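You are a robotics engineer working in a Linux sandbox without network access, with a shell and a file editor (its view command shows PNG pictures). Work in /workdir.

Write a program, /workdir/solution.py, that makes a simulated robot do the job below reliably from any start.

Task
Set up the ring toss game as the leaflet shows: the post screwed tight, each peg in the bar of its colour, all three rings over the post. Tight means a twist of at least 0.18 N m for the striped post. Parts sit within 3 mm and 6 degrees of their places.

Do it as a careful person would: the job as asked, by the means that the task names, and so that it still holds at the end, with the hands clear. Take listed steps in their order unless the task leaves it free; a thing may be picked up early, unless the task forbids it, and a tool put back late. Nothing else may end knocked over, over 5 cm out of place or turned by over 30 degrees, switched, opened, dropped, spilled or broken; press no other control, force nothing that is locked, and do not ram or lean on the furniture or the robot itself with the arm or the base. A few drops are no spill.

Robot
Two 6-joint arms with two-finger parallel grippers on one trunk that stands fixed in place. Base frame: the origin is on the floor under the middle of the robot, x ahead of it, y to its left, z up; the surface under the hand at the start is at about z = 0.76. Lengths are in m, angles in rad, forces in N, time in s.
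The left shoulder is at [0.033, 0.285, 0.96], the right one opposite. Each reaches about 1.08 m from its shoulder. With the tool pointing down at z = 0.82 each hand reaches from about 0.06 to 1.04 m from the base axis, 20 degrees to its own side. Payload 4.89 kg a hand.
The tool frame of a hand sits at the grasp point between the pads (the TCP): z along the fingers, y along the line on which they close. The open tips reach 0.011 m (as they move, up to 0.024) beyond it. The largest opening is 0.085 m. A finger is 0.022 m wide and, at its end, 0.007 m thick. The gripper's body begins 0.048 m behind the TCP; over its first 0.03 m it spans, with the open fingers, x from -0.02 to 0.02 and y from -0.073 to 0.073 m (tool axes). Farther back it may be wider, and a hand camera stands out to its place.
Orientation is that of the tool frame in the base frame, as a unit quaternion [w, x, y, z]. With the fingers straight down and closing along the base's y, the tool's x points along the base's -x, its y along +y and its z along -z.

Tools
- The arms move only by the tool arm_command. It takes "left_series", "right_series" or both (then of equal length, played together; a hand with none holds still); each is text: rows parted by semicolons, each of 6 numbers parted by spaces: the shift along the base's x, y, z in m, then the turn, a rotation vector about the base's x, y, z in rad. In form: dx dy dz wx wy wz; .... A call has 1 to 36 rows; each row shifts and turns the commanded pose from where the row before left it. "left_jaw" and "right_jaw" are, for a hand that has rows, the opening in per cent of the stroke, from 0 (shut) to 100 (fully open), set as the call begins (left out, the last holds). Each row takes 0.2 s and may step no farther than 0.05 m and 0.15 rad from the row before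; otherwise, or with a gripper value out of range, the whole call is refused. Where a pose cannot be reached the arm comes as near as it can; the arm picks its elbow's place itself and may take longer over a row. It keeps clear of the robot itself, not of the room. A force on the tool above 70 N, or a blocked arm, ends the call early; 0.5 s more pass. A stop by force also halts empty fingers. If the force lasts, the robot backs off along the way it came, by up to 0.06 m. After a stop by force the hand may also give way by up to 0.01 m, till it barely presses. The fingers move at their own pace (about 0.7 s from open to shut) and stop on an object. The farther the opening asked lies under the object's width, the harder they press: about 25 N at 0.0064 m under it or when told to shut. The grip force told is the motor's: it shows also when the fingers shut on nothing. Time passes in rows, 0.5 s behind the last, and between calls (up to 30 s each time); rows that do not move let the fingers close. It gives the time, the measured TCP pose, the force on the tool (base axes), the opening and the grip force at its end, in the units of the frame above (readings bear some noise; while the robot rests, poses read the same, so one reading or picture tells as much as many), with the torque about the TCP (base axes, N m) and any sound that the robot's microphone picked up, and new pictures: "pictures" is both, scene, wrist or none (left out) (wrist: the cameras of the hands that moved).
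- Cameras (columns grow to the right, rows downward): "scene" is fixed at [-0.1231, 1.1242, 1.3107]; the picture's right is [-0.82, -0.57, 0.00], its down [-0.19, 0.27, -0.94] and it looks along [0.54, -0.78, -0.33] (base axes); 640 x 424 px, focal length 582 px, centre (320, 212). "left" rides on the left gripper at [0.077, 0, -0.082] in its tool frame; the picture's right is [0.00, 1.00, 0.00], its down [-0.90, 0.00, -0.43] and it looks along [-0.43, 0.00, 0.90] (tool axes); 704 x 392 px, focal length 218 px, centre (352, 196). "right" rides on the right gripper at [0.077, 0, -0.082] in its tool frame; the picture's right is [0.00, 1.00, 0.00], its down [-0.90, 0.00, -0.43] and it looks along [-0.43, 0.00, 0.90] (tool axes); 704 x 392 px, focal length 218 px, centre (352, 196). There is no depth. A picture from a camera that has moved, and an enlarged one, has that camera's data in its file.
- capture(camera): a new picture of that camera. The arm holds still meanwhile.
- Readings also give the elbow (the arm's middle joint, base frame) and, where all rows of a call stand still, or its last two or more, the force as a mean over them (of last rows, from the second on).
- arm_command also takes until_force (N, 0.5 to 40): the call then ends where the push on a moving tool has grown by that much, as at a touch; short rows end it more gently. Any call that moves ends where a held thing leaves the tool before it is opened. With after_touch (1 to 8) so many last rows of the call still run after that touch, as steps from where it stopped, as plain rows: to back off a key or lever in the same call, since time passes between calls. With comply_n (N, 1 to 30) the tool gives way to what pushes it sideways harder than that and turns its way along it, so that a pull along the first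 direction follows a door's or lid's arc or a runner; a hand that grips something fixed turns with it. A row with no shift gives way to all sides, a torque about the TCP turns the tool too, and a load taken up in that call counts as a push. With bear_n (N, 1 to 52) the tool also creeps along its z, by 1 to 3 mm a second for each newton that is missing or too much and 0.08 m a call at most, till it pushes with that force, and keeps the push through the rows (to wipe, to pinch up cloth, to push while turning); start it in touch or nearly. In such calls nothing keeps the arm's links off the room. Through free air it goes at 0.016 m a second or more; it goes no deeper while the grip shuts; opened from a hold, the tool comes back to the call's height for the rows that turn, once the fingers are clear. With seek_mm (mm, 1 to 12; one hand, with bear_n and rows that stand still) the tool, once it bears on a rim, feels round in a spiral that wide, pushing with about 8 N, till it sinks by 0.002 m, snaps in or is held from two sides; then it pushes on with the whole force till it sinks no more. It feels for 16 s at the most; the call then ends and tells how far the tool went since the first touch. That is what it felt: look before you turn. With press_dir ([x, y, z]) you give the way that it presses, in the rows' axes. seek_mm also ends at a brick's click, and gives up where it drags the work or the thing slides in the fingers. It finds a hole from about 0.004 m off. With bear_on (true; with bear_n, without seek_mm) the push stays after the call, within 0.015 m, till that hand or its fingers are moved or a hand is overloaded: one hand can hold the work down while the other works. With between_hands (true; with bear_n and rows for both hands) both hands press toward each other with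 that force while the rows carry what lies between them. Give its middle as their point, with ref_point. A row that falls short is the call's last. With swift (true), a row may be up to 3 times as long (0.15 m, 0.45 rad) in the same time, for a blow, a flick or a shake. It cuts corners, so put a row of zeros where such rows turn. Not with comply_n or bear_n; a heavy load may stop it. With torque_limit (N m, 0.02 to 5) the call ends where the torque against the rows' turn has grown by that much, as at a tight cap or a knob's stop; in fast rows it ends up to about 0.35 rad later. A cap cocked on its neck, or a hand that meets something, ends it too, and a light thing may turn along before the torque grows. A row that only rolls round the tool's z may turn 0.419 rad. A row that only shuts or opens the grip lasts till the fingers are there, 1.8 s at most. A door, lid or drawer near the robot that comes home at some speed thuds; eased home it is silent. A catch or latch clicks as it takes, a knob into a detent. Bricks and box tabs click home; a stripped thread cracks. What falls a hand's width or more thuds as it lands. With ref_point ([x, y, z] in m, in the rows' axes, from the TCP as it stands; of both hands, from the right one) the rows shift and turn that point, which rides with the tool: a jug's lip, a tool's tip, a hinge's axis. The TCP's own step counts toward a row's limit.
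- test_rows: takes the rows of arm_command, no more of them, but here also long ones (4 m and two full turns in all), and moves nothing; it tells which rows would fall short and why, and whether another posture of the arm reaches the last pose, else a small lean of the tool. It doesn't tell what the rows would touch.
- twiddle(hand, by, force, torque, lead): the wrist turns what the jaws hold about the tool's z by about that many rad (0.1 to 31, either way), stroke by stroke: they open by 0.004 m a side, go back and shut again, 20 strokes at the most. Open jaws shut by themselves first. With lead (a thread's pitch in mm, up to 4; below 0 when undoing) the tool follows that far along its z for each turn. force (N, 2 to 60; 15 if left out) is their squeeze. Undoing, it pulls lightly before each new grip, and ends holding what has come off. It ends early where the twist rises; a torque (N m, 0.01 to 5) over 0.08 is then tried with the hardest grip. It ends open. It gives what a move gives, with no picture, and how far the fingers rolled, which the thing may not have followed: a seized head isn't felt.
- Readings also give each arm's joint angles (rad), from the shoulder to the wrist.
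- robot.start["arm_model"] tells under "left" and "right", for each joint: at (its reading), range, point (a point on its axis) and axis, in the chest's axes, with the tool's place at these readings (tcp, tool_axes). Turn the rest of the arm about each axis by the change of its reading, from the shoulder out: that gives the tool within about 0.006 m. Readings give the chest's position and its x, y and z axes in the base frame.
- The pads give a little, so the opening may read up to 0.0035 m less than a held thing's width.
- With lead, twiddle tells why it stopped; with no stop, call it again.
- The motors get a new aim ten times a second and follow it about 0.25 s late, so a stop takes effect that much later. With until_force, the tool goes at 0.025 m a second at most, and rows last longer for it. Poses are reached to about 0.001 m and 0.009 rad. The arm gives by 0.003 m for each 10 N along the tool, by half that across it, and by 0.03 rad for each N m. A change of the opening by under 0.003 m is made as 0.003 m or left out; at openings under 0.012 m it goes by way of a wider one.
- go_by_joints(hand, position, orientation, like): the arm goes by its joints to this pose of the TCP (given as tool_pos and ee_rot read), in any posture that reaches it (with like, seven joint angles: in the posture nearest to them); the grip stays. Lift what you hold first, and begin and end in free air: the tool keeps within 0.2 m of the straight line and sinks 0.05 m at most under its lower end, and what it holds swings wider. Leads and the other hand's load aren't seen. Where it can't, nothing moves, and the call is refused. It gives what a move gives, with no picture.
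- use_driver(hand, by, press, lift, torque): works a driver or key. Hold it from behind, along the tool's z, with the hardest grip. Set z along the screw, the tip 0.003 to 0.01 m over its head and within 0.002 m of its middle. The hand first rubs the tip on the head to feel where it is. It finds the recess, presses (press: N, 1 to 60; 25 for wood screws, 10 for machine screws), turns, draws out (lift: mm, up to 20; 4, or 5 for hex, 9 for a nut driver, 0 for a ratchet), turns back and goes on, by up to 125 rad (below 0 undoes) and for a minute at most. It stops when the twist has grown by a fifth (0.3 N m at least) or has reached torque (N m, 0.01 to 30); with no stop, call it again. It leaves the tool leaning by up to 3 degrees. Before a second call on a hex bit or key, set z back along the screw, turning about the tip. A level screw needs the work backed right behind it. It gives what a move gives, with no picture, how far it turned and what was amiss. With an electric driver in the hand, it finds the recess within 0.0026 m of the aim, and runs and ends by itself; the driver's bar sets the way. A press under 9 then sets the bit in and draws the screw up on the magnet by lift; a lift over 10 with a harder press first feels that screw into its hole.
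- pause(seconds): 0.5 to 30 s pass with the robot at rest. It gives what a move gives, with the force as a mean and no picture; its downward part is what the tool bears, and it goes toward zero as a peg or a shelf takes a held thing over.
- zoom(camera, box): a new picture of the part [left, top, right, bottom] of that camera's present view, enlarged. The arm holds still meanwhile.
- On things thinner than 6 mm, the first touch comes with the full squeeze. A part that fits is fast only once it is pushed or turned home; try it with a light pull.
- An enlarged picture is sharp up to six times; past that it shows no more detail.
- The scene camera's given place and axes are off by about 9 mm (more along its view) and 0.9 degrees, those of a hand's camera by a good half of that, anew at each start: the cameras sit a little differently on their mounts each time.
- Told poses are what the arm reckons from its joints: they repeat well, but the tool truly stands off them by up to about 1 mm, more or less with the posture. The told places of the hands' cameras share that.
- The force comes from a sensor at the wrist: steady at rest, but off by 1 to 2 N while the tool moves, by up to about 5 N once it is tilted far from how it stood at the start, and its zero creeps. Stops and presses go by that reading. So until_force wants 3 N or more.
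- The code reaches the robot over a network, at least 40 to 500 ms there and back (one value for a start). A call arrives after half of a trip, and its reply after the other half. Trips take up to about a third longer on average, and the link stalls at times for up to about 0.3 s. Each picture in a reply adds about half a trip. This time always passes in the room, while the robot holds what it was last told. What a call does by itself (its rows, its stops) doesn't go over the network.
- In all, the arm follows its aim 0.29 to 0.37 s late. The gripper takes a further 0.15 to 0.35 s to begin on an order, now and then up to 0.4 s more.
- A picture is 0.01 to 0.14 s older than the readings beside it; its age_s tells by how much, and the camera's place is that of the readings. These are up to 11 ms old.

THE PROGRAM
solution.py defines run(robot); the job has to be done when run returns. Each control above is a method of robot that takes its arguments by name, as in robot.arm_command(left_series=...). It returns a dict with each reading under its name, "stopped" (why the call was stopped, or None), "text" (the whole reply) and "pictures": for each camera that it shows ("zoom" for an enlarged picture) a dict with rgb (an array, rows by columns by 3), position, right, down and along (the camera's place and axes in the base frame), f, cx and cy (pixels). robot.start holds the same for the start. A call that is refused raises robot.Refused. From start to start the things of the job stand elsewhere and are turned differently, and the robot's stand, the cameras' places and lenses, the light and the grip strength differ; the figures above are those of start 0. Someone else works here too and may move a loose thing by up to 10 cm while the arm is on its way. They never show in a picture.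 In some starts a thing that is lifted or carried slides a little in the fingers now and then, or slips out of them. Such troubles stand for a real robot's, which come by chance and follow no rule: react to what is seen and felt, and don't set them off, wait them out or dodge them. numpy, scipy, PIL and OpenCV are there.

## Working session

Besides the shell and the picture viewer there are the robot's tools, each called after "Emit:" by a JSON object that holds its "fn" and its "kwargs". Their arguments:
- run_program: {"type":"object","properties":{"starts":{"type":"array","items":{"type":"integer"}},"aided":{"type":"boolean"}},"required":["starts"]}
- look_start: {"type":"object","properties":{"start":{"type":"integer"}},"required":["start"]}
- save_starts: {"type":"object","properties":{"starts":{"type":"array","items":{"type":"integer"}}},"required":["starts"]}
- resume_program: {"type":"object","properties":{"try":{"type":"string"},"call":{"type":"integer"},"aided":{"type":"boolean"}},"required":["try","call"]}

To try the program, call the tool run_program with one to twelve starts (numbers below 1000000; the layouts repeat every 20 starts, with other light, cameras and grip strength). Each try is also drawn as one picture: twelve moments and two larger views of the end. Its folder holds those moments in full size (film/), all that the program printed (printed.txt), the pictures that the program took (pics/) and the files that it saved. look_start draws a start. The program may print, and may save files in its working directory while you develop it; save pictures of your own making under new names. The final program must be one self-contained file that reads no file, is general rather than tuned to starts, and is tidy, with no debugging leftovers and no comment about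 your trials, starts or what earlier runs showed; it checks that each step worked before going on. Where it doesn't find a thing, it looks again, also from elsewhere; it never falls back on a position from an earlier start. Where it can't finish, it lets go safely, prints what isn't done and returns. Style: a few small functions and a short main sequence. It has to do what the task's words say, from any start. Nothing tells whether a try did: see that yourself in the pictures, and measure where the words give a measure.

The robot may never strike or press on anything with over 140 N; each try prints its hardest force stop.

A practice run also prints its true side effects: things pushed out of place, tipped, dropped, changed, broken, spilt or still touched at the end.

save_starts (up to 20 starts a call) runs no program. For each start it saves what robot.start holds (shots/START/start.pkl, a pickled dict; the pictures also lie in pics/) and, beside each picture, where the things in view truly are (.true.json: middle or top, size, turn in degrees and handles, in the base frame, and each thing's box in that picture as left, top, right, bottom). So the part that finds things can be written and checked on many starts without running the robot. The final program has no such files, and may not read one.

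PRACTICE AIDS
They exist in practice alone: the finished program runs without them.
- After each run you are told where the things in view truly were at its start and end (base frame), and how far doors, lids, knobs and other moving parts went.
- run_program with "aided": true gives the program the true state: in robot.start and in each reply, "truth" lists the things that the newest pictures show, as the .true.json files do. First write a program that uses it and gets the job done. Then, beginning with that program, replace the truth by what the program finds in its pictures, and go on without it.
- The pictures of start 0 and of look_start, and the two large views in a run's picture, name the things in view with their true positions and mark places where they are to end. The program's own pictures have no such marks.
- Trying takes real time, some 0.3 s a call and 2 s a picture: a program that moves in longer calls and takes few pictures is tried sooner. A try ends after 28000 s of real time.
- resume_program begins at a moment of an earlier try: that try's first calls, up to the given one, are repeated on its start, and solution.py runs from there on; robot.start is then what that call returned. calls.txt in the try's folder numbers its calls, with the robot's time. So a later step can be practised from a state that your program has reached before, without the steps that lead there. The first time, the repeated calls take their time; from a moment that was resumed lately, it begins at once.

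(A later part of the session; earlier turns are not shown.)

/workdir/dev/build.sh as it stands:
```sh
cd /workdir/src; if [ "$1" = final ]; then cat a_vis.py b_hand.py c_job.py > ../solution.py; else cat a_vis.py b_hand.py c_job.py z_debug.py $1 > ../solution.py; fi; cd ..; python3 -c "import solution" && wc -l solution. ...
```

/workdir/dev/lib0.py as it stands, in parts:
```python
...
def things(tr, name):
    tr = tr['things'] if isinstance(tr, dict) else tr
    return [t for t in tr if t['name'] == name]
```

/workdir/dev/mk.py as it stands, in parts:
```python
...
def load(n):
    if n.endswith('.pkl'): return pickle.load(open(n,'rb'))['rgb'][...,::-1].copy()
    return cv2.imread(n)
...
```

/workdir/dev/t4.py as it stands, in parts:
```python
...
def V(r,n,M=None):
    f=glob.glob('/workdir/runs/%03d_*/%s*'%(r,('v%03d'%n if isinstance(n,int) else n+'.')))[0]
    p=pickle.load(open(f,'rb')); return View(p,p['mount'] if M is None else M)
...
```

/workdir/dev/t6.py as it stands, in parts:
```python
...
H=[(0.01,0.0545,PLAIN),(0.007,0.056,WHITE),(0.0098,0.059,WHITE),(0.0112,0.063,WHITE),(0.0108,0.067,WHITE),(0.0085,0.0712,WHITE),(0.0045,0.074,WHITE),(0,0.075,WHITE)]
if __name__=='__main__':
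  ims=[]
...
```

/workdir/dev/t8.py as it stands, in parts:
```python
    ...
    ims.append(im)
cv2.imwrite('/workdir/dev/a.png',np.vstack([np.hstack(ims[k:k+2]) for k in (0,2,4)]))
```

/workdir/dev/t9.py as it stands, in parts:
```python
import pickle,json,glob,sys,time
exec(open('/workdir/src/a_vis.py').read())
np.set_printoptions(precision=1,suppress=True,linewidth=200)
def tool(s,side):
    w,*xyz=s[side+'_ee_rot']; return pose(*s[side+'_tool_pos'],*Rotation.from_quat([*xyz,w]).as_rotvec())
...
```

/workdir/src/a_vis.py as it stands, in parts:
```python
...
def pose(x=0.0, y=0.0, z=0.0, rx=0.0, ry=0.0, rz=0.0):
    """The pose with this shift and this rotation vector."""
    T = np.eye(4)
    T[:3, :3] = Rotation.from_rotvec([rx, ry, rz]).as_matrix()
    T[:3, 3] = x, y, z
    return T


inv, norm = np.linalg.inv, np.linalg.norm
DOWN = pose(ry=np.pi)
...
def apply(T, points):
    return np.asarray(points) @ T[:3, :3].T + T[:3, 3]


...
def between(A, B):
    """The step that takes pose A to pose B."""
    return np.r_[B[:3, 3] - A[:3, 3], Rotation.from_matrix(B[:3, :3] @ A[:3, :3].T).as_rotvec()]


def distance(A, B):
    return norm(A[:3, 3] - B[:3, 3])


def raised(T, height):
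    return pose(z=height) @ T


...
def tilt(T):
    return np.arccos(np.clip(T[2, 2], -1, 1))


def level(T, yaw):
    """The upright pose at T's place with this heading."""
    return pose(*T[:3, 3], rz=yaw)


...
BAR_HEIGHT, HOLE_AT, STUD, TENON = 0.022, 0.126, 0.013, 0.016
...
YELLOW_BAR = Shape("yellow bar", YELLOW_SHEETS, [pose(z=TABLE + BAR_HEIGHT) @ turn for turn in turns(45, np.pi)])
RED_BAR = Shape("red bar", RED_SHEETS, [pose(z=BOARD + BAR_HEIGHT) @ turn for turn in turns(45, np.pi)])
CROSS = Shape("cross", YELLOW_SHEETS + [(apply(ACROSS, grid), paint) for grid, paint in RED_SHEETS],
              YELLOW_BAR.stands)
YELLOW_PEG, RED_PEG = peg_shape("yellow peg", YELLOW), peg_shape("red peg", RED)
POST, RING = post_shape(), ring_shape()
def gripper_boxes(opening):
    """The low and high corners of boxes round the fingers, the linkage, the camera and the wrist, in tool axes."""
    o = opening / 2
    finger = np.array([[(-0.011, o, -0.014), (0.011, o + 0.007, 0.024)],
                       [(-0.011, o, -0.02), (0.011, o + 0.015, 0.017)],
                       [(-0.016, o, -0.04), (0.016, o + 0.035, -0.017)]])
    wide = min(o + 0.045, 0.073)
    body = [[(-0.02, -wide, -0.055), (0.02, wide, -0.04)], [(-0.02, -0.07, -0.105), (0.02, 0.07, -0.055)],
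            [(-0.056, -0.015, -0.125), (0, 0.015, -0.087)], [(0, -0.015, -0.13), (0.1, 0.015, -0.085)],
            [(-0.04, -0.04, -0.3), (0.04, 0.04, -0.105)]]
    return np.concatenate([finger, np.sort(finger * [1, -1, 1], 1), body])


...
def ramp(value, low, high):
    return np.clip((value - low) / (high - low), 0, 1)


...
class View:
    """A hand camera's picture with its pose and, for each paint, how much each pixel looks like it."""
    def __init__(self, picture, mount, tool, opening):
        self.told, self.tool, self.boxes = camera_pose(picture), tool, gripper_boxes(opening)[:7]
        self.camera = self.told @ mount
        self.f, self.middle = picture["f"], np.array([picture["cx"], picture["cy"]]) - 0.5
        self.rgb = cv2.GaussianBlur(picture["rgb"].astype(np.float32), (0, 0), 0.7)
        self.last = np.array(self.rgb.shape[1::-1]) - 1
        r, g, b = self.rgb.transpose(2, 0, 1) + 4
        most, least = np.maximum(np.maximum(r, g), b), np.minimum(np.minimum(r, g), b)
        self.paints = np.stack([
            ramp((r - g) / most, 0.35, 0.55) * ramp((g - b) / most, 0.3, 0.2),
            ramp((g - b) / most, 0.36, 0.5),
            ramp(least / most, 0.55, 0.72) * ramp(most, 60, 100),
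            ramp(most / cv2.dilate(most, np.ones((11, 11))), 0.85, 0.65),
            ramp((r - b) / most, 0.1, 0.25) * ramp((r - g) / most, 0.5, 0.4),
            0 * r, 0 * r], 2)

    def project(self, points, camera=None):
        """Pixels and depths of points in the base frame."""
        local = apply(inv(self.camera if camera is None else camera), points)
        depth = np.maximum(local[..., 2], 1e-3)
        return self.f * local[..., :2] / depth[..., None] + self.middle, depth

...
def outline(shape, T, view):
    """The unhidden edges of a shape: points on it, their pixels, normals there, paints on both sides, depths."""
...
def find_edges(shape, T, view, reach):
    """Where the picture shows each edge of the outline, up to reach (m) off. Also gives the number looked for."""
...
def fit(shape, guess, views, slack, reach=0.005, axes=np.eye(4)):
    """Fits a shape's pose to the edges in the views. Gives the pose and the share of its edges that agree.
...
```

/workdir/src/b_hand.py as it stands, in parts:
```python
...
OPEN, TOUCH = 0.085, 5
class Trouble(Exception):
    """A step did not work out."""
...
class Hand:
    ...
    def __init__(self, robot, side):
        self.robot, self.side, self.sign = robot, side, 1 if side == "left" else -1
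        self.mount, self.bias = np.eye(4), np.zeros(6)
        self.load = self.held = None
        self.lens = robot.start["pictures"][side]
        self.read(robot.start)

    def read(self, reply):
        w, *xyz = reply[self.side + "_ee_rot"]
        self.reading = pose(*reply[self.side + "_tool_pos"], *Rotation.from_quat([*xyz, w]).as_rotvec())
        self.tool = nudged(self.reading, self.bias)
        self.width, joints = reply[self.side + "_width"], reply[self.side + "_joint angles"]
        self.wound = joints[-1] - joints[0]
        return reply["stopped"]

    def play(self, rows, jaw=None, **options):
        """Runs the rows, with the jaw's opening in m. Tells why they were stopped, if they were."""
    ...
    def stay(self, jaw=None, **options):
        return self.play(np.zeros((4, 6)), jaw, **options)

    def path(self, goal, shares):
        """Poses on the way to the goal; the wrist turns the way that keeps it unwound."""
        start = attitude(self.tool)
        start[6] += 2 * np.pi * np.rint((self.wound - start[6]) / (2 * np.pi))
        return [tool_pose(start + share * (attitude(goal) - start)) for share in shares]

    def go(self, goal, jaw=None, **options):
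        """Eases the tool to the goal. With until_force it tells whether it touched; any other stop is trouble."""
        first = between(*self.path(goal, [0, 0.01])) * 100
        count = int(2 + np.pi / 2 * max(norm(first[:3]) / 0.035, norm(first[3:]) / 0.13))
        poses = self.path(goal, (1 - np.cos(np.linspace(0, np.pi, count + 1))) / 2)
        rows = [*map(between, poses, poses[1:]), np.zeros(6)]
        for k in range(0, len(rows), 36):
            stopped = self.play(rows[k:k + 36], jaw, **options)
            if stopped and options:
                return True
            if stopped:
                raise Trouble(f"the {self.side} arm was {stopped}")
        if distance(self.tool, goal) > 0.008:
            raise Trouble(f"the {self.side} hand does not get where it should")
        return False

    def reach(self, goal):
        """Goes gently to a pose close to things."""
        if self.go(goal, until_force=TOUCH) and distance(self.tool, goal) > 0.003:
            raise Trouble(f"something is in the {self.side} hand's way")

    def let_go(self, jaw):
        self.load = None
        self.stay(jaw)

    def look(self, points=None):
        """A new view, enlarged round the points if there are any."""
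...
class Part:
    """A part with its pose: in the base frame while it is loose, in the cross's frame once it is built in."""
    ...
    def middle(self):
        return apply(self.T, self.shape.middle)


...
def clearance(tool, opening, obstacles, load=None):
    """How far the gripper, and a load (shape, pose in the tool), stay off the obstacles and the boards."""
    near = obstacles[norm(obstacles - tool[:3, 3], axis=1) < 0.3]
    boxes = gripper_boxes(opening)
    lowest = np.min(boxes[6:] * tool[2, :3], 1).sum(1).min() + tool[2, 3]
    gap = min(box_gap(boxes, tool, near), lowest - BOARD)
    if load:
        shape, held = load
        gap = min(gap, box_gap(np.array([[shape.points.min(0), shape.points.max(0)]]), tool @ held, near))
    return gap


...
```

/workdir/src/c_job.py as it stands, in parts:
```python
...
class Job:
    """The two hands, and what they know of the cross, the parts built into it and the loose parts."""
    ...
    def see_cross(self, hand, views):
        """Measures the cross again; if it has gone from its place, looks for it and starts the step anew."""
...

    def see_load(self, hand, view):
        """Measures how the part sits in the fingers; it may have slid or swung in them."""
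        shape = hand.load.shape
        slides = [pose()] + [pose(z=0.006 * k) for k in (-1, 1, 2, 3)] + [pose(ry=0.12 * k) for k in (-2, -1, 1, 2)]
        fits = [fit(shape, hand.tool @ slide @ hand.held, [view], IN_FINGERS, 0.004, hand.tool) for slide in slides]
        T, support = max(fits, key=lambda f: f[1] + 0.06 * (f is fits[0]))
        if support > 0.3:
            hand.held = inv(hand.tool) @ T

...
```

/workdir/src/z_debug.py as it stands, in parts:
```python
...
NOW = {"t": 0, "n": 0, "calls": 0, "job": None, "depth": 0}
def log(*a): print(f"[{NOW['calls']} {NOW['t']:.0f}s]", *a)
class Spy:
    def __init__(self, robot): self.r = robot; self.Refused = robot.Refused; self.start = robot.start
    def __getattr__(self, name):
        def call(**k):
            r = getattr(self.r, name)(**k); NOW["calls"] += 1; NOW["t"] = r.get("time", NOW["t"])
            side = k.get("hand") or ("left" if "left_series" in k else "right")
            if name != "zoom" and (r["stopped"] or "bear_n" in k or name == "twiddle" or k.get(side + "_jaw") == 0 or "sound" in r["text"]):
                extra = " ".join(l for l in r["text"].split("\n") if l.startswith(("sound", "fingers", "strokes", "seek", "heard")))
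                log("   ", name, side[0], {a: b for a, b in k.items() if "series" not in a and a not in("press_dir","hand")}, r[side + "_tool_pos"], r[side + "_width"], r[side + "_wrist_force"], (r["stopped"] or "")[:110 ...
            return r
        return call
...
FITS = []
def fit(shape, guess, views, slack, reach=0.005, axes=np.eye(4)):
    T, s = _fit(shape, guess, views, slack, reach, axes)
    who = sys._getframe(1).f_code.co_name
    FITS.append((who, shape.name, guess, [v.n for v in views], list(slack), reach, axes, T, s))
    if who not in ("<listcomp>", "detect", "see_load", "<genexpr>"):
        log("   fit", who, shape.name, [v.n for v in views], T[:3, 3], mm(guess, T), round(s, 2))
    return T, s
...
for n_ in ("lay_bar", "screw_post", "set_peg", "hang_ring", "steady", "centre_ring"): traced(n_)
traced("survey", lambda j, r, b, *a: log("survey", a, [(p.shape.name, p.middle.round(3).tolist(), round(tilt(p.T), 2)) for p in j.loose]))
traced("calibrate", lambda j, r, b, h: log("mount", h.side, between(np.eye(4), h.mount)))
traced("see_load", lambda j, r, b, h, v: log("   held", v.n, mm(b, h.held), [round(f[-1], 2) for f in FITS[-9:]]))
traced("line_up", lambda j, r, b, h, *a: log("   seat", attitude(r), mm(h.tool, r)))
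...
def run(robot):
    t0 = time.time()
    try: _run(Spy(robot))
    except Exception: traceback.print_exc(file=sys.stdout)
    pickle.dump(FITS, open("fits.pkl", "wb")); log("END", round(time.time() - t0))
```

```bash
cd /workdir; cut -c1-230 runs/010_start3/printed.txt | head -110
```

```text
[12 26s]    fit calibrate yellow bar [2, 3, 4, 5] [ 0.7321 -0.0239  0.7817] [ 1.3 -2.2 -0.3  0.   0.  -0.6] 0.88
[12 26s]    fit calibrate yellow bar [2, 3, 4, 5] [ 0.7321 -0.0239  0.7815] [-0.  -0.  -0.2  0.   0.  -0. ] 0.89
[12 26s] mount left [ 0.0002  0.0012 -0.0149 -0.0082 -0.0046 -0.0023]
[21 54s]    fit calibrate yellow bar [6, 7, 8, 9] [ 0.7316 -0.022   0.782 ] [-0.5  1.9 -0.   0.   0.  -0.1] 0.88
[21 54s]    fit calibrate yellow bar [6, 7, 8, 9] [ 0.7316 -0.022   0.7819] [-0. -0. -0.  0. -0. -0.] 0.9
[21 54s] mount right [-0.0014 -0.0047 -0.0092  0.0043  0.0045  0.0031]
[25 62s] survey (np.float64(-0.34166901899063157),) [('ring', [0.77, -0.445, 0.778], np.float64(0.01)), ('ring', [0.795, -0.272, 0.777], np.float64(0.01)), ('yellow peg', [0.664, -0.364, 0.819], np.float64(0.01)), ('yellow peg', [
[30 73s] survey (np.float64(0.29833098100936845),) [('ring', [0.77, -0.445, 0.778], np.float64(0.01)), ('ring', [0.795, -0.272, 0.777], np.float64(0.01)), ('yellow peg', [0.664, -0.364, 0.819], np.float64(0.01)), ('yellow peg', [0
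[30 73s] lay_bar
[32 78s]    fit see_part red bar [14] [0.7475 0.3068 0.79  ] [-0.   0.4  0.1 -0.7  0.6 -0.1] 0.94
[32 78s]    fit see_part red bar [14] [0.7475 0.3068 0.79  ] [ 0.  0.  0. -0.  0.  0.] 0.94
[32 78s]    best [ 0.7729  0.2813  0.7932 -0.001  -0.0065 -0.     -0.7865] 0.0102
[34 82s]    fit see_part red bar [14, 15] [0.748  0.3068 0.79  ] [ 0.5  0.  -0.  -0.5  0.8  0.1] 0.95
[34 82s]    fit see_part red bar [15] [0.7482 0.3068 0.7901] [0.2 0.  0.1 0.  0.  0. ] 0.92
[36 87s]    fit see_part red bar [14, 15, 16] [0.7482 0.3068 0.7899] [ 0.1  0.  -0.1 -0.3  0.3 -0. ] 0.95
[36 87s]    fit see_part red bar [16] [0.7483 0.3069 0.79  ] [0.2 0.1 0.1 0.  0.  0. ] 0.91
[37 90s]     arm_command l {'left_jaw': 0.0} [0.7722, 0.2823, 0.7947] 0.036 [-0.1, -0.4, 1.2]  
[38 91s]    best [ 0.7606 -0.0017  0.7844  0.0131  0.0059  0.      0.63  ] 0.0063
[42 101s]    fit see_cross yellow bar [17] [ 0.732  -0.0239  0.7816] [ 0.4 -1.8 -0.3  0.   0.   0. ] 0.84
[42 101s]    held 17 [-0.   0.1 -0.1 -0.   0.2 -0. ] [np.float64(0.81), np.float64(0.72), np.float64(0.67), np.float64(0.3), np.float64(0.17), np.float64(0.38), np.float64(0.49), np.float64(0.49), np.float64(0.4)]
[44 104s]    fit see_cross yellow bar [18] [ 0.7321 -0.0239  0.7817] [ 0.  -0.   0.1  0.   0.   0. ] 0.86
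[44 104s]    held 18 [-0.  -0.   0.1 -0.   0.2  0. ] [np.float64(0.81), np.float64(0.74), np.float64(0.69), np.float64(0.27), np.float64(0.1), np.float64(0.37), np.float64(0.54), np.float64(0.48), np.float64(0.37)]
[46 106s]    fit see_cross yellow bar [19] [ 0.732  -0.0238  0.7818] [-0.1  0.1  0.1  0.   0.   0. ] 0.84
[46 106s]    held 19 [-0.  -0.  -0.  -0.   0.1  0. ] [np.float64(0.81), np.float64(0.75), np.float64(0.75), np.float64(0.27), np.float64(0.12), np.float64(0.37), np.float64(0.51), np.float64(0.49), np.float64(0.38)]
[48 108s]    fit see_cross yellow bar [20] [ 0.7322 -0.0242  0.7816] [ 0.2 -0.4 -0.2  0.   0.  -0. ] 0.84
[48 108s]    held 20 [-0.  -0.   0.1 -0.   0.1  0. ] [np.float64(0.8), np.float64(0.71), np.float64(0.71), np.float64(0.34), np.float64(0.13), np.float64(0.37), np.float64(0.52), np.float64(0.46), np.float64(0.38)]
[49 110s]    seat [ 0.761  -0.0038  0.7845  0.0198 -0.0023  0.      0.6324] [ -0.3  -0.6 -32.5   0.3  -0.3  -0.1]
[50 113s]     arm_command l {'until_force': 5} [0.7599, -0.0038, 0.786] 0.036 [0.2, -0.2, 1.4] stopped in row 4 (left hand): the force on the tool changed by as much as was asked; the commanded pose now li 
[56 124s]    fit see_cross cross [21, 22] [ 0.7319 -0.024   0.7819] [-0.3  0.2  0.3 -0.   0.   0. ] 0.89
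[56 124s]    fit check red bar [21, 22] [ 0.7317 -0.024   0.7821] [-0.2 -0.   0.2 -0.1 -0.   0. ] 0.9
[56 124s] screw_post
[58 128s]    fit see_part post [23] [0.6856 0.2329 0.768 ] [ 1.2 -0.2 -1.8 -0.1 -0.3 -0.1] 0.45
[58 128s]    fit see_part post [23] [0.6857 0.2329 0.768 ] [ 0.  0. -0.  0.  0. -0.] 0.47
[58 128s]    best [ 0.6857  0.2328  0.858   0.0007  0.0011  0.     -0.0031] 0.1036
[60 131s]    fit see_part post [23, 24] [0.6857 0.2327 0.7684] [ 0.  -0.2  0.4 -0.   0.  -0.1] 0.53
[60 131s]    fit see_part post [24] [0.6857 0.2326 0.7684] [ 0. -0.  0.  0. -0. -0.] 0.62
[62 135s]    fit see_part post [23, 24, 25] [0.6856 0.2327 0.7688] [-0.   0.1  0.5  0.  -0.1 -1.5] 0.58
[62 135s]    fit see_part post [25] [0.6859 0.2328 0.7688] [ 0.3  0.1  0.  -0.   0.  -0. ] 0.61
[63 138s]     arm_command l {'left_jaw': 0.0} [0.6852, 0.233, 0.8611] 0.0288 [0.1, -0.4, 1.1]  
[64 140s] steady right
[66 145s]    fit see_cross cross [26] [ 0.7322 -0.0225  0.7821] [ 0.3  1.6  0.2 -0.  -0.  -0.1] 0.92
[66 145s]    best [ 0.6311 -0.0959  0.7887  0.2644 -0.3638  0.      0.628 ] 0.0095
[68 149s]    fit see_cross cross [27] [ 0.7308 -0.0234  0.7822] [-1.4 -1.   0.1  0.1  0.   0. ] 0.81
[70 155s]     arm_command r {'right_jaw': 0.0} [0.6304, -0.0977, 0.7892] 0.036 [-1.5, 0.8, 0.4]  
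[70 155s]    best [ 0.7316 -0.0234  0.8726 -0.0043  0.0057  0.      0.0003] 0.0662
[72 159s]    fit see_cross cross [28] [ 0.7317 -0.024   0.7821] [ 0.9 -0.6 -0.2 -0.  -0.   0. ] 0.8
[72 159s]    held 28 [ 0.   0.1 -0.7  0.   0.1  0. ] [np.float64(0.64), np.float64(0.59), np.float64(0.65), np.float64(0.54), np.float64(0.25), np.float64(0.26), np.float64(0.24), np.float64(0.26), np.float64(0.16)]
[74 161s]    fit see_cross cross [29] [ 0.7319 -0.024   0.782 ] [ 0.2 -0.  -0.1 -0.  -0.  -0. ] 0.78
[74 161s]    held 29 [ 0.2  0.  -0.4 -0.  -0.  -0. ] [np.float64(0.65), np.float64(0.59), np.float64(0.63), np.float64(0.54), np.float64(0.32), np.float64(0.22), np.float64(0.25), np.float64(0.27), np.float64(0.15)]
[74 161s]    seat [ 0.7327 -0.0242  0.8713 -0.0038  0.0043  0.      0.0006] [ -0.   -0.  -21.1   0.1  -0.   -0.2]
[75 164s]     arm_command l {'until_force': 5} [0.7314, -0.0241, 0.8814] 0.0288 [-0.5, 0.0, 1.4] stopped in row 3 (left hand): the force on the tool changed by as much as was asked; the commanded pose now li 
[76 229s]     twiddle l {'by': 20, 'force': 20, 'torque': 0.28, 'lead': 1.25} [0.7324, -0.0241, 0.8779] 0.0428 [-0.1, -0.6, 0.3]  fingers rolled: 18.675 strokes: 7
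[77 293s]     twiddle l {'by': 20, 'force': 20, 'torque': 0.28, 'lead': 1.25} [0.7328, -0.0235, 0.8765] 0.0436 [0.4, -0.2, 0.1]  fingers rolled: 15.882 strokes: 6
[78 328s]     twiddle l {'by': 20, 'force': 20, 'torque': 0.28, 'lead': 1.25} [0.7318, -0.0236, 0.8768] 0.0436 [0.4, -0.1, -0.1] the twist at the wrist rose to the torque asked for fingers rolled: 3.526 strokes: 4
[87 351s]    fit see_cross cross [30, 31] [ 0.7318 -0.0241  0.782 ] [-0.1 -0.1  0.   0.   0.  -0.2] 0.72
[87 351s]    fit check post [30, 31] [ 0.7317 -0.024   0.7815] [-0.1  0.1 -0.4  0.   0.3  0.1] 0.73
[87 351s] set_peg yellow peg 
[90 361s]    fit see_part yellow peg [32] [ 0.6673 -0.2983  0.7896] [-1.3 -0.9  0.8 -0.   0.5  0.1] 0.9
[90 361s]    fit see_part yellow peg [32] [ 0.6673 -0.2983  0.7896] [-0. -0.  0. -0.  0.  0.] 0.91
[90 361s]    best [ 0.6673 -0.2983  0.8296  0.0005 -0.0001  0.      0.7845] 0.0163
[92 365s]    fit see_part yellow peg [32, 33] [ 0.6674 -0.2984  0.7898] [ 0.1 -0.1  0.2 -0.1  0.   0.4] 0.84
[92 365s]    fit see_part yellow peg [33] [ 0.6674 -0.2984  0.7898] [ 0.   0.   0.  -0.   0.1 -0. ] 0.79
[94 370s]    fit see_part yellow peg [32, 33, 34] [ 0.6674 -0.2983  0.7898] [0.  0.  0.  0.  0.  0.2] 0.78
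[94 370s]    fit see_part yellow peg [34] [ 0.6675 -0.2983  0.7899] [ 0.1  0.   0.1 -0.   0.1 -0. ] 0.58
[95 372s]     arm_command r {'right_jaw': 0.0} [0.668, -0.2994, 0.8302] 0.02 [0.3, -0.2, 0.8]  
[96 374s]    best [ 0.8055 -0.1262  0.8218 -0.004   0.0024  0.     -0.0367] 0.0159
[100 382s]    fit see_cross cross [35] [ 0.7319 -0.0219  0.782 ] [ 0.1  2.2  0.   0.  -0.  -0.2] 0.73
[100 382s]    held 35 [-0.3  0.1 -0.1  0.1 -0.   0. ] [np.float64(0.82), np.float64(0.68), np.float64(0.74), np.float64(0.39), np.float64(0.35), np.float64(0.28), np.float64(0.57), np.float64(0.5), np.float64(0.24)]
[102 384s]    fit see_cross cross [36] [ 0.7318 -0.0219  0.7822] [-0.1 -0.1  0.2  0.  -0.   0.1] 0.72
[102 384s]    held 36 [-0.2 -0.   0.2  0.   0.1 -0. ] [np.float64(0.75), np.float64(0.68), np.float64(0.69), np.float64(0.32), np.float64(0.27), np.float64(0.33), np.float64(0.54), np.float64(0.57), np.float64(0.25)]
[102 384s]    seat [ 0.8048 -0.1244  0.8221 -0.0018  0.0007  0.     -0.0397] [ -0.    0.3 -24.3  -0.   -0.2   0.2]
[103 387s]     arm_command r {'until_force': 5} [0.8052, -0.126, 0.8369] 0.02 [0.2, 0.7, -0.1] stopped in row 2 (right hand): the force on the tool changed by as much as was asked; the commanded pose now l 
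[104 405s]     arm_command r {'bear_n': 12, 'seek_mm': 3} [0.8044, -0.1281, 0.8226] 0.02 [5.5, 0.0, 8.2]  
[105 406s]     arm_command r {'bear_n': 25} [0.8036, -0.128, 0.8168] 0.02 [0.9, -0.5, 18.1]  
Trying again: the right hand does not get where it should.
[107 411s] set_peg yellow peg 
[110 417s]    fit see_part yellow peg [37] [ 0.6638 -0.3646  0.7899] [ 0.4 -1.   0.6 -0.  -0.5  0.1] 0.82
[110 417s]    fit see_part yellow peg [37] [ 0.6638 -0.3646  0.79  ] [-0. -0.  0. -0. -0.  0.] 0.84
[110 417s]    best [ 0.6639 -0.3646  0.8299 -0.0006  0.0004  0.     -0.7823] 0.0151
[112 421s]    fit see_part yellow peg [37, 38] [ 0.6642 -0.3645  0.7891] [ 0.3  0.1 -0.8  0.1  0.1 -0. ] 0.86
[112 421s]    fit see_part yellow peg [38] [ 0.6642 -0.3644  0.7892] [-0.   0.   0.1 -0.   0.   0. ] 0.84
[114 426s]    fit see_part yellow peg [37, 38, 39] [ 0.6641 -0.3645  0.7891] [-0.  -0.  -0.   0.   0.   0.1] 0.83
[114 426s]    fit see_part yellow peg [39] [ 0.664  -0.3645  0.7891] [-0.1  0.   0.   0.  -0.   0. ] 0.7
[115 428s]     arm_command r {'right_jaw': 0.0} [0.6644, -0.3652, 0.8298] 0.02 [0.8, 0.0, 0.2]  
[116 430s]    best [ 0.8047 -0.1246  0.8223 -0.0015 -0.0006 -0.     -0.0395] 0.0047
[119 439s]     arm_command r {} [0.8098, -0.1241, 0.898] 0.0236 [-0.3, 0.3, 7.1] stopped in row 7 (right hand): the force on the tool passed its limit at 81 N (the readings are from after the 
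Trying again: the right arm was stopped in row 7 (right hand): the force on the tool passed its limit at 81 N (the readings are from after the stop); the commanded pose is now the measured one.
[119 439s] set_peg yellow peg 
[119 439s]    best [ 0.8047 -0.1246  0.8223 -0.0015 -0.0006 -0.     -0.0395] 0.0047
[122 446s]     arm_command r {} [0.8113, -0.1254, 0.8985] 0.0232 [-0.2, 0.2, 6.2] stopped in row 7 (right hand): the force on the tool passed its limit at 82 N (the readings are from after the 
Trying again: the right arm was stopped in row 7 (right hand): the force on the tool passed its limit at 82 N (the readings are from after the stop); the commanded pose is now the measured one.
[122 446s] set_peg yellow peg 
[122 446s]    best [ 0.8047 -0.1246  0.8223 -0.0015 -0.0006 -0.     -0.0395] 0.0047
[125 452s]     arm_command r {} [0.811, -0.1258, 0.898] 0.0232 [-0.9, 0.3, 5.7] stopped in row 7 (right hand): the force on the tool passed its limit at 86 N (the readings are from after the 
Trying again: the right arm was stopped in row 7 (right hand): the force on the tool passed its limit at 86 N (the readings are from after the stop); the commanded pose is now the measured one.
Traceback (most recent call last):
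  File "solution.py", line 941, in run
    try: _run(Spy(robot))
         ~~~~^^^^^^^^^^^^
  File "solution.py", line 875, in run
    job.attempt(job.set_peg, shape, arm @ pose(along))
    ~~~~~~~~~~~^^^^^^^^^^^^^^^^^^^^^^^^^^^^^^^^^^^^^^^
  File "solution.py", line 864, in attempt
    raise Trouble("giving up")
<run_path>.Trouble: giving up
[125 452s] END 365
```

```bash
cd /workdir/dev; cat > lab.py <<'E'
import sys,pickle,glob,os
for f in ('a_vis','b_hand','c_job'): exec(open(f'/workdir/src/{f}.py').read())
np.set_printoptions(precision=4,suppress=True,linewidth=170)
SH={s.name:s for s in (YELLOW_BAR,RED_BAR,CROSS,POST,RING,RED_PEG,YELLOW_PEG)}
def mm(A,B):
    d=between(A,B); return np.round(np.r_[d[:3]*1000,np.degrees(d[3:])],1)
def rd(r): return glob.glob('/workdir/runs/%03d_*'%r)[0]
def V(r,n):
    d=pickle.load(open(rd(r)+'/v%03d.pkl'%n,'rb')); d['rgb']=cv2.imdecode(np.frombuffer(d['png'],np.uint8),1)
    v=View(d,d['mount'],d['tool'],d['opening']); v.raw=d['rgb']; v.n=n; return v
def F(r): return pickle.load(open(rd(r)+'/fits.pkl','rb'))
def overlay(view,items,scale=1.0,crop=None):
    im=cv2.resize(view.raw[...,::-1].copy(),None,fx=scale,fy=scale,interpolation=cv2.INTER_CUBIC)
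    for shape,T in items:
        o=outline(shape,T,view); p,at,n,_=find_edges(shape,T,view,0.001)
        ok={tuple(q) for q,m in zip(p,np.sum((view.project(apply(T,p))[0]-at)*n,1)) if abs(m)<0.8+0.0004*view.f/distance(view.camera,T)}
        for q,u in zip(o[0],o[1]): cv2.circle(im,tuple(np.rint(((u+0.5)*scale-0.5)*16).astype(int)),18,(0,255,0) if tuple(q) in ok else (255,0,255),-1,cv2.LINE_AA,4)
    if crop:
        shape,T=items[0]; u=(view.project(apply(T,shape.middle))[0]*scale).astype(int)
        im=cv2.copyMakeBorder(im,900,900,900,900,0); im=im[900+u[1]-crop[1]//2:900+u[1]+crop[1]//2,900+u[0]-crop[0]//2:900+u[0]+crop[0]//2]
    cv2.putText(im,str(view.n),(4,18),0,0.6,(0,255,0),2)
    return im
def save(ims,cols):
    ims=list(ims)
    while len(ims)%cols: ims.append(ims[0]*0)
    cv2.imwrite('/workdir/dev/a.png',np.vstack([np.hstack(ims[i:i+cols]) for i in range(0,len(ims),cols)]))
if __name__=='__main__':
    r=int(sys.argv[1]); sc=float(sys.argv[2]); fits=F(r) if os.path.exists(rd(r)+'/fits.pkl') else []
    ims=[]
    for n in map(int,sys.argv[4:]):
        last={}
        for f in fits:
            if n in f[3] and f[0] not in('detect','<listcomp>') and (f[1] not in last or f[0]!='see_load' or f[8]>last[f[1]][1]): last[f[1]]=(f[7],f[8])
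        ims.append(overlay(V(r,n),[(SH[k],t[0]) for k,t in last.items()],sc))
    save(ims,int(sys.argv[3]))
E
python3 - <<'E'
from lab import *
T=pose(0.6857,0.2327,0.769)
ims=[overlay(V(10,n),[(POST,T)],2,(330,700)) for n in (23,24,25)]
ims.append(overlay(V(10,29),[(POST,V(10,29).tool@pose(z=0.0898)@DOWN)],2,(330,700)))
save(ims,4)
E
grep -i "touch\|down\|seek\|bear\|push" ../runs/007_start2/printed.txt | cut -c1-260 | head -24
```

```text
peg down stopped in row 7 (right hand): the force on the tool changed by as much as was asked; the commanded pose now lies on the row's line, as far along as the tool got | time: 346.8 tool_pos: [0.7883, -0.175, 0.8394] ee_rot: [-0.004, 0.0, 1.0, 0.001] wrist_
STOP stopped in row 3 (right hand): it sank and bears again, or is held from two sides; the commanded pose is now the measured one | time: 352.1 tool_pos: [0.7899, -0.1762, 0.8232] ee_rot: [-0.005, 0.0, 1.0, 0.001] wrist_force: [0.0, 0.1, 1.5] mean force: [-1.
seek stopped in row 3 (right hand): it sank and bears again, or is held from two sides; the commanded pose is now the measured one | time: 352.1 tool_pos: [0.7899, -0.1762, 0.8232] ee_rot: [-0.005, 0.0, 1.0, 0.001] wrist_force: [0.0, 0.1, 1.5] mean force: [-1.
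push None | time: 355.0 tool_pos: [0.7903, -0.1761, 0.823] ee_rot: [-0.004, 0.0, 1.0, 0.0] wrist_force: [-6.5, -1.6, 26.0] mean force: [-5.64, -1.39, 22.06] torque: [-0.08, 0.16, 0.04] width: 0.02 gripper_force: 38.6
peg down stopped in row 7 (right hand): the force on the tool changed by as much as was asked; the commanded pose now lies on the row's line, as far along as the tool got | time: 389.1 tool_pos: [0.6171, 0.0097, 0.8387] ee_rot: [-0.005, 0.001, 1.0, 0.002] wris
STOP stopped in row 3 (right hand): it sank and bears again, or is held from two sides; the commanded pose is now the measured one | time: 394.1 tool_pos: [0.6184, 0.0091, 0.8228] ee_rot: [-0.001, 0.001, 1.0, 0.0] wrist_force: [0.3, 0.1, 1.6] mean force: [-0.9
seek stopped in row 3 (right hand): it sank and bears again, or is held from two sides; the commanded pose is now the measured one | time: 394.1 tool_pos: [0.6184, 0.0091, 0.8228] ee_rot: [-0.001, 0.001, 1.0, 0.0] wrist_force: [0.3, 0.1, 1.6] mean force: [-0.9
push None | time: 397.0 tool_pos: [0.6188, 0.0094, 0.8227] ee_rot: [0.0, 0.001, 1.0, 0.0] wrist_force: [-4.9, -3.1, 24.0] mean force: [-4.76, -3.06, 21.87] torque: [-0.12, 0.14, 0.01] width: 0.02 gripper_force: 38.9
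peg down stopped in row 12 (right hand): the force on the tool changed by as much as was asked; the commanded pose now lies on the row's line, as far along as the tool got | time: 431.0 tool_pos: [0.7968, 0.0033, 0.8235] ee_rot: [-0.014, 0.0, 1.0, 0.003] wrist
push None | time: 433.9 tool_pos: [0.7973, 0.0037, 0.8233] ee_rot: [-0.01, 0.0, 1.0, 0.003] wrist_force: [-5.8, -2.7, 24.0] mean force: [-5.57, -2.52, 21.42] torque: [-0.2, 0.06, 0.0] width: 0.02 gripper_force: 39.2
peg down stopped in row 4 (right hand): the force on the tool changed by as much as was asked; the commanded pose now lies on the row's line, as far along as the tool got | time: 469.1 tool_pos: [0.6176, -0.17, 0.8381] ee_rot: [-0.023, 0.002, 1.0, 0.0] wrist_f
STOP stopped in row 3 (right hand): it sank and bears again, or is held from two sides; the commanded pose is now the measured one | time: 475.2 tool_pos: [0.6181, -0.1727, 0.823] ee_rot: [-0.01, 0.003, 1.0, 0.001] wrist_force: [-0.8, -0.2, 1.9] mean force: [-
seek stopped in row 3 (right hand): it sank and bears again, or is held from two sides; the commanded pose is now the measured one | time: 475.2 tool_pos: [0.6181, -0.1727, 0.823] ee_rot: [-0.01, 0.003, 1.0, 0.001] wrist_force: [-0.8, -0.2, 1.9] mean force: [-
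push None | time: 478.0 tool_pos: [0.6184, -0.1725, 0.8227] ee_rot: [-0.007, 0.003, 1.0, 0.0] wrist_force: [-5.9, -1.8, 24.0] mean force: [-5.75, -1.89, 22.04] torque: [-0.09, 0.07, 0.03] width: 0.02 gripper_force: 38.6
```

View /workdir/dev/a.png

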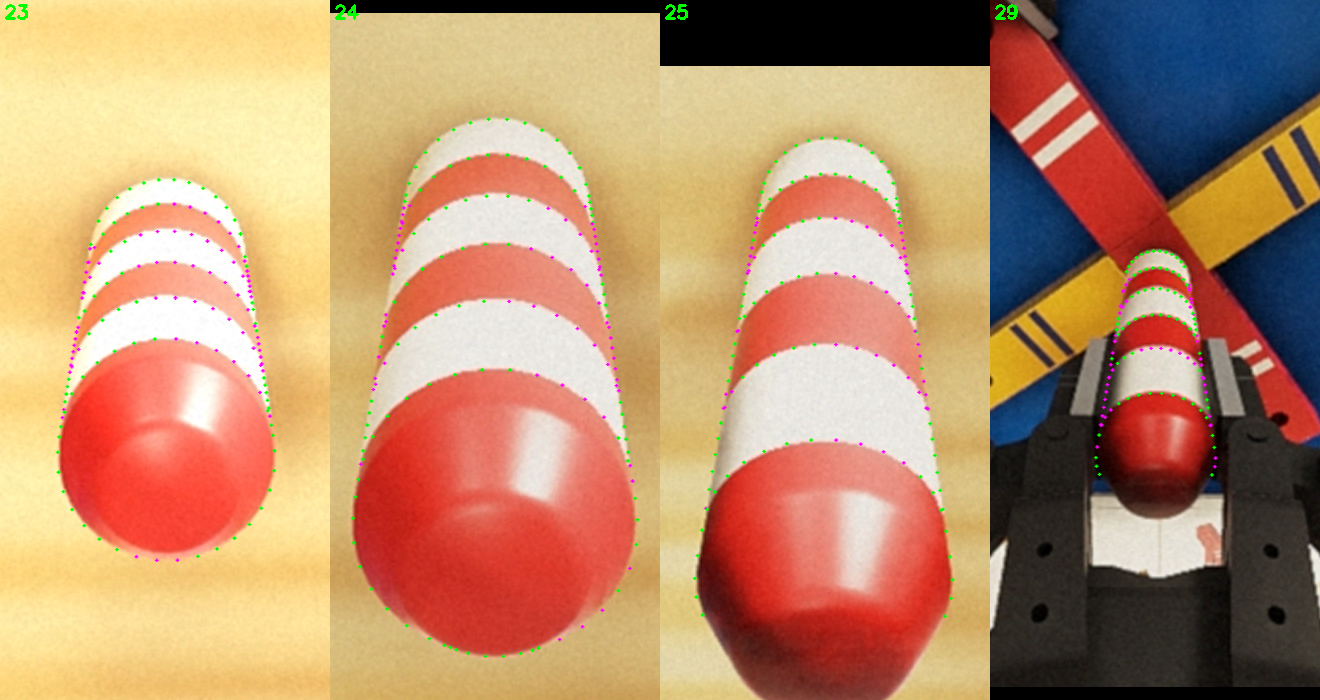

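```bash
cd /workdir/dev; cat > refit.py <<'E'
from lab import *
from collections import defaultdict
acc=defaultdict(list); C={}
for r in map(int,sys.argv[1:]):
    for who,name,g,ns,sl,re,ax,T,s in F(r):
        if s<0.42 or len(sl)>6: continue
        vs=[C.setdefault((r,n),None) or C.__setitem__((r,n),V(r,n)) or C[(r,n)] for n in ns]
        T2,s2=fit(SH[name],g,vs,sl,re,ax); acc[(who,name)].append((s,s2,distance(T,T2)*1000))
for k,v in acc.items(): v=np.array(v); print(k,len(v),v.mean(0).round(2),v.min(0).round(2)[:2],v[:,2].max().round(1))
E
python3 - <<'E'
s=open('/workdir/src/a_vis.py').read()
s=s.replace("ramp((r - g) / most, 0.35, 0.55) * ramp((g - b) / most, 0.3, 0.2),","ramp((r - g) / most, 0.2, 0.35) * ramp((g - b) / (most - least + 1), 0.4, 0.28),")
open('/workdir/src/a_vis.py','w').write(s)
E
python3 refit.py 10; python3 lab.py 10 1.0 2 35 36 20 28
```

```text
('detect', 'yellow bar') 2 [0.77 0.77 0.  ] [0.72 0.72] 0.0
('detect', 'ring') 8 [0.76 0.76 0.11] [0.59 0.51] 0.6
('detect', 'yellow peg') 2 [0.88 0.88 0.  ] [0.88 0.88] 0.0
('detect', 'red peg') 3 [0.84 0.86 0.15] [0.79 0.83] 0.4
('detect', 'red bar') 3 [0.91 0.74 3.75] [0.82 0.34] 11.2
('detect', 'post') 2 [0.62 0.68 0.26] [0.62 0.68] 0.3
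('see_part', 'red bar') 6 [0.93 0.94 0.01] [0.91 0.91] 0.0
('see_cross', 'yellow bar') 4 [0.85 0.85 0.  ] [0.84 0.84] 0.0
('see_load', 'red bar') 20 [0.65 0.7  1.6 ] [0.46 0.44] 5.3
('see_cross', 'cross') 8 [0.8  0.8  0.03] [0.72 0.7 ] 0.1
('check', 'red bar') 1 [0.9  0.9  0.03] [0.9 0.9] 0.0
('see_part', 'post') 6 [0.54 0.75 0.19] [0.45 0.7 ] 0.7
('see_load', 'post') 8 [0.6  0.59 0.12] [0.54 0.51] 0.4
('check', 'post') 1 [0.73 0.75 0.29] [0.73 0.75] 0.3
('see_part', 'yellow peg') 12 [0.81 0.81 0.  ] [0.58 0.58] 0.0
('see_load', 'yellow peg') 10 [0.65 0.65 0.  ] [0.5 0.5] 0.0
```

View /workdir/dev/a.png

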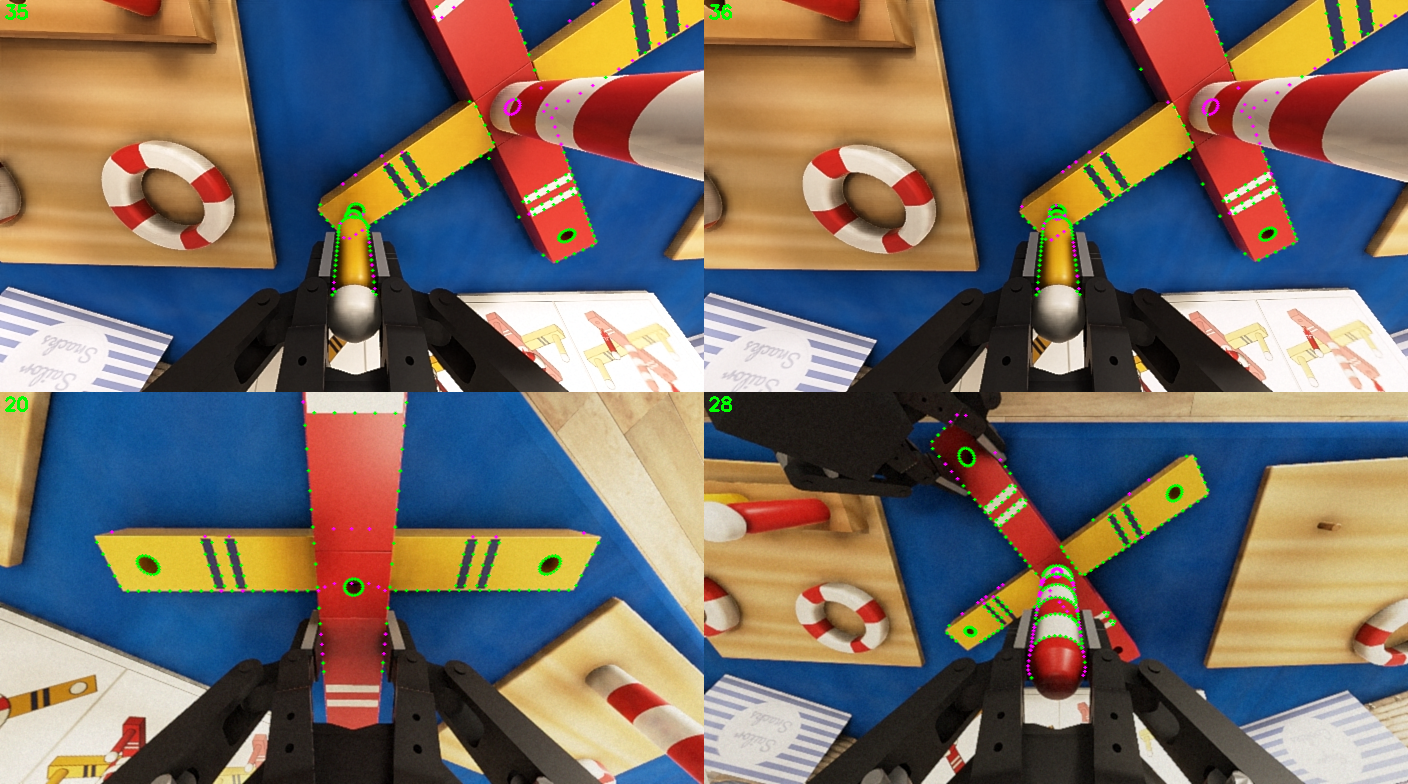

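```bash
cd /workdir/src; python3 - <<'E'
s=open('a_vis.py').read()
a=s.index("    o = opening / 2\n"); b=s.index("    return np.concatenate([finger")
s=s[:a]+'''    o = opening / 2
    finger = np.array([[(-0.011, o, -0.014), (0.011, o + 0.007, 0.024)],
                       [(-0.011, o, -0.02), (0.011, o + 0.015, 0.017)],
                       [(-0.016, o, -0.04), (0.016, o + 0.035, -0.017)],
                       [(-0.02, o, -0.055), (0.02, min(o + 0.045, 0.073), -0.04)]])
    body = [[(-0.02, -0.07, -0.105), (0.02, 0.07, -0.055)], [(-0.056, -0.015, -0.125), (0, 0.015, -0.087)],
            [(0, -0.015, -0.13), (0.1, 0.015, -0.085)], [(-0.04, -0.04, -0.3), (0.04, 0.04, -0.105)]]
'''+s[b:]
s=s.replace("gripper_boxes(opening)[:7]","gripper_boxes(opening)[:8]")
open('a_vis.py','w').write(s)

s=open('b_hand.py').read()
s=s.replace("np.min(boxes[6:] * tool","np.min(boxes[8:] * tool")
a=s.index("    def go(self"); b=s.index("    def let_go")
s=s[:a]+'''    def go(self, goal, jaw=None, **options):
        """Eases the tool to the goal. With until_force it tells whether it touched; any other stop is trouble."""
        for _ in range(2):
            whole = between(*self.path(goal, [0, 0.01])) * 100
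            count = int(2 + np.pi / 2 * max(norm(whole[:3]) / 0.035, norm(whole[3:]) / 0.13))
            poses = self.path(goal, (1 - np.cos(np.linspace(0, np.pi, count + 1))) / 2)
            rows = [*map(between, poses, poses[1:]), np.zeros(6)]
            for k in range(0, len(rows), 36):
                stopped = self.play(rows[k:k + 36], jaw, **options)
                if stopped and options:
                    return True
                if stopped:
                    raise Trouble(f"the {self.side} arm was {stopped}")
            if distance(self.tool, goal) < 0.004:
                return False
        raise Trouble(f"the {self.side} hand does not get where it should")

    def reach(self, goal):
        """Goes gently to a pose close to things."""
        if self.go(goal, until_force=TOUCH) and distance(self.tool, goal) > 0.003:
            raise Trouble(f"something is in the {self.side} hand's way")

'''+s[b:]
s=s.replace("self.load = self.held = None","self.load = self.taken = self.held = None")
open('b_hand.py','w').write(s)

s=open('z_debug.py').read()
s=s.replace('''            side = k.get("hand")''','''            snapshot()
            side = k.get("hand")''')
s=s.replace('''class Spy:''','''STATES = {}
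def snapshot():
    j = NOW["job"]
    if j is None: return
    P = lambda p: p and (p.shape.name, p.T.copy())
    d = {k: v for k, v in vars(j).items() if isinstance(v, (int, float, np.ndarray)) and k != "fixed"}
    d.update(cross=P(j.cross), loose=[P(p) for p in j.loose], built=[P(p) for p in j.built])
    for h in (j.left, j.right): d[h.side] = dict(mount=h.mount, bias=h.bias, load=P(h.load), held=h.held, taken=h.taken)
    STATES[NOW["calls"]] = d; STATES["fixed"] = j.fixed
def restore(robot, d):
    SH = {s.name: s for s in (YELLOW_BAR, RED_BAR, CROSS, POST, RING, RED_PEG, YELLOW_PEG)}
    robot.start = dict(robot.start, pictures={s: dict(f=217.9, cx=352.0, cy=196.0) for s in ("left", "right")})
    if "left_tool_pos" not in robot.start: robot.start.update({k: v for k, v in robot.r.pause(seconds=0.5).items() if k != "pictures"}); NOW["calls"] += 1
    j = Job(robot); P = lambda p: p and Part(SH[p[0]], np.array(p[1]))
    for k, v in d.items():
        if k in ("left", "right"):
            h = getattr(j, k); vars(h).update(v); h.load = P(v["load"]); h.read(robot.start)
        else: setattr(j, k, P(v) if k == "cross" else [P(p) for p in v] if k in ("loose", "built") else v)
    NOW["job"] = j
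    return j
class Spy:''')
s=s.replace('''pickle.dump(FITS, open("fits.pkl", "wb"));''','''pickle.dump(FITS, open("fits.pkl", "wb")); pickle.dump(STATES, open("states.pkl", "wb"));''')
s=s.replace('''r[side + "_width"], r[side + "_wrist_force"],''','''r[side + "_width"], r[side + "_wrist_force"], r[side + "_gripper_force"],''')
s=s.replace("[round(f[-1], 2) for f in FITS[-9:]]","np.round([f[-1] for f in FITS[-9:]], 2)")
s=s.replace('''log("survey", a, [(p.shape.name, p.middle.round(3).tolist(), round(tilt(p.T), 2)) for p in j.loose])''','''log("survey", np.round(a, 2), "; ".join(f"{p.shape.name} {p.middle.round(3)}" + f" tilt {tilt(p.T):.2f}" * int(tilt(p.T) > 0.05) for p in j.loose if abs(p.middle[1] - a[0]) < 0.25))''')
s=s.replace('''    if who not in ("<listcomp>", "detect", "see_load", "<genexpr>"):''','''    if who not in ("<listcomp>", "detect", "see_load", "<genexpr>") and reach > 0.0015:''')
open('z_debug.py','w').write(s)
E
cat > /workdir/dev/x1.py <<'E'
def _run(robot):
    j=restore(robot,dict(cross=('cross',pose(0.7318,-0.0219,0.7822,rz=np.radians(125.8))),right=dict(mount=pose(-0.0014,-0.0047,-0.0092,0.0043,0.0045,0.0031),load=('yellow peg',pose()),held=pose(z=0.04)@DOWN)))
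    h=j.right; v=h.look(); j.see_cross(h,[v]); j.see_load(h,v)
    hole=j.cross.T@pose(-HOLE_AT)
    def rep(tag):
        r=robot.r.capture(camera='right'); 
        v=h.look(); j.see_cross(h,[v]); j.see_load(h,v); log(tag,'peg in hole frame',mm(level(j.cross.T@pose(-HOLE_AT),0),level(h.tool@h.held,0)),'tilt',tilt(h.tool@h.held), h.held[:3,3])
        for t in r.get('truth',[]):
            if t['name'] in('yellow peg','yellow base bar') and t['centre'][1]>-0.2: log('   truth',t['name'],t['centre'],t['yaw'],t['tilt'])
    rep('hover')
    seat=pose(*(hole[:3,3]-(h.tool@h.held)[:3,3]))@h.tool
    h.go(raised(seat,-0.002),until_force=5); rep('touch')
    for n in (4,8,12,16,20):
        h.stay(bear_n=n); rep('bear %d'%n)
E
sh /workdir/dev/build.sh /workdir/dev/x1.py
```

```text
978 solution.py
```

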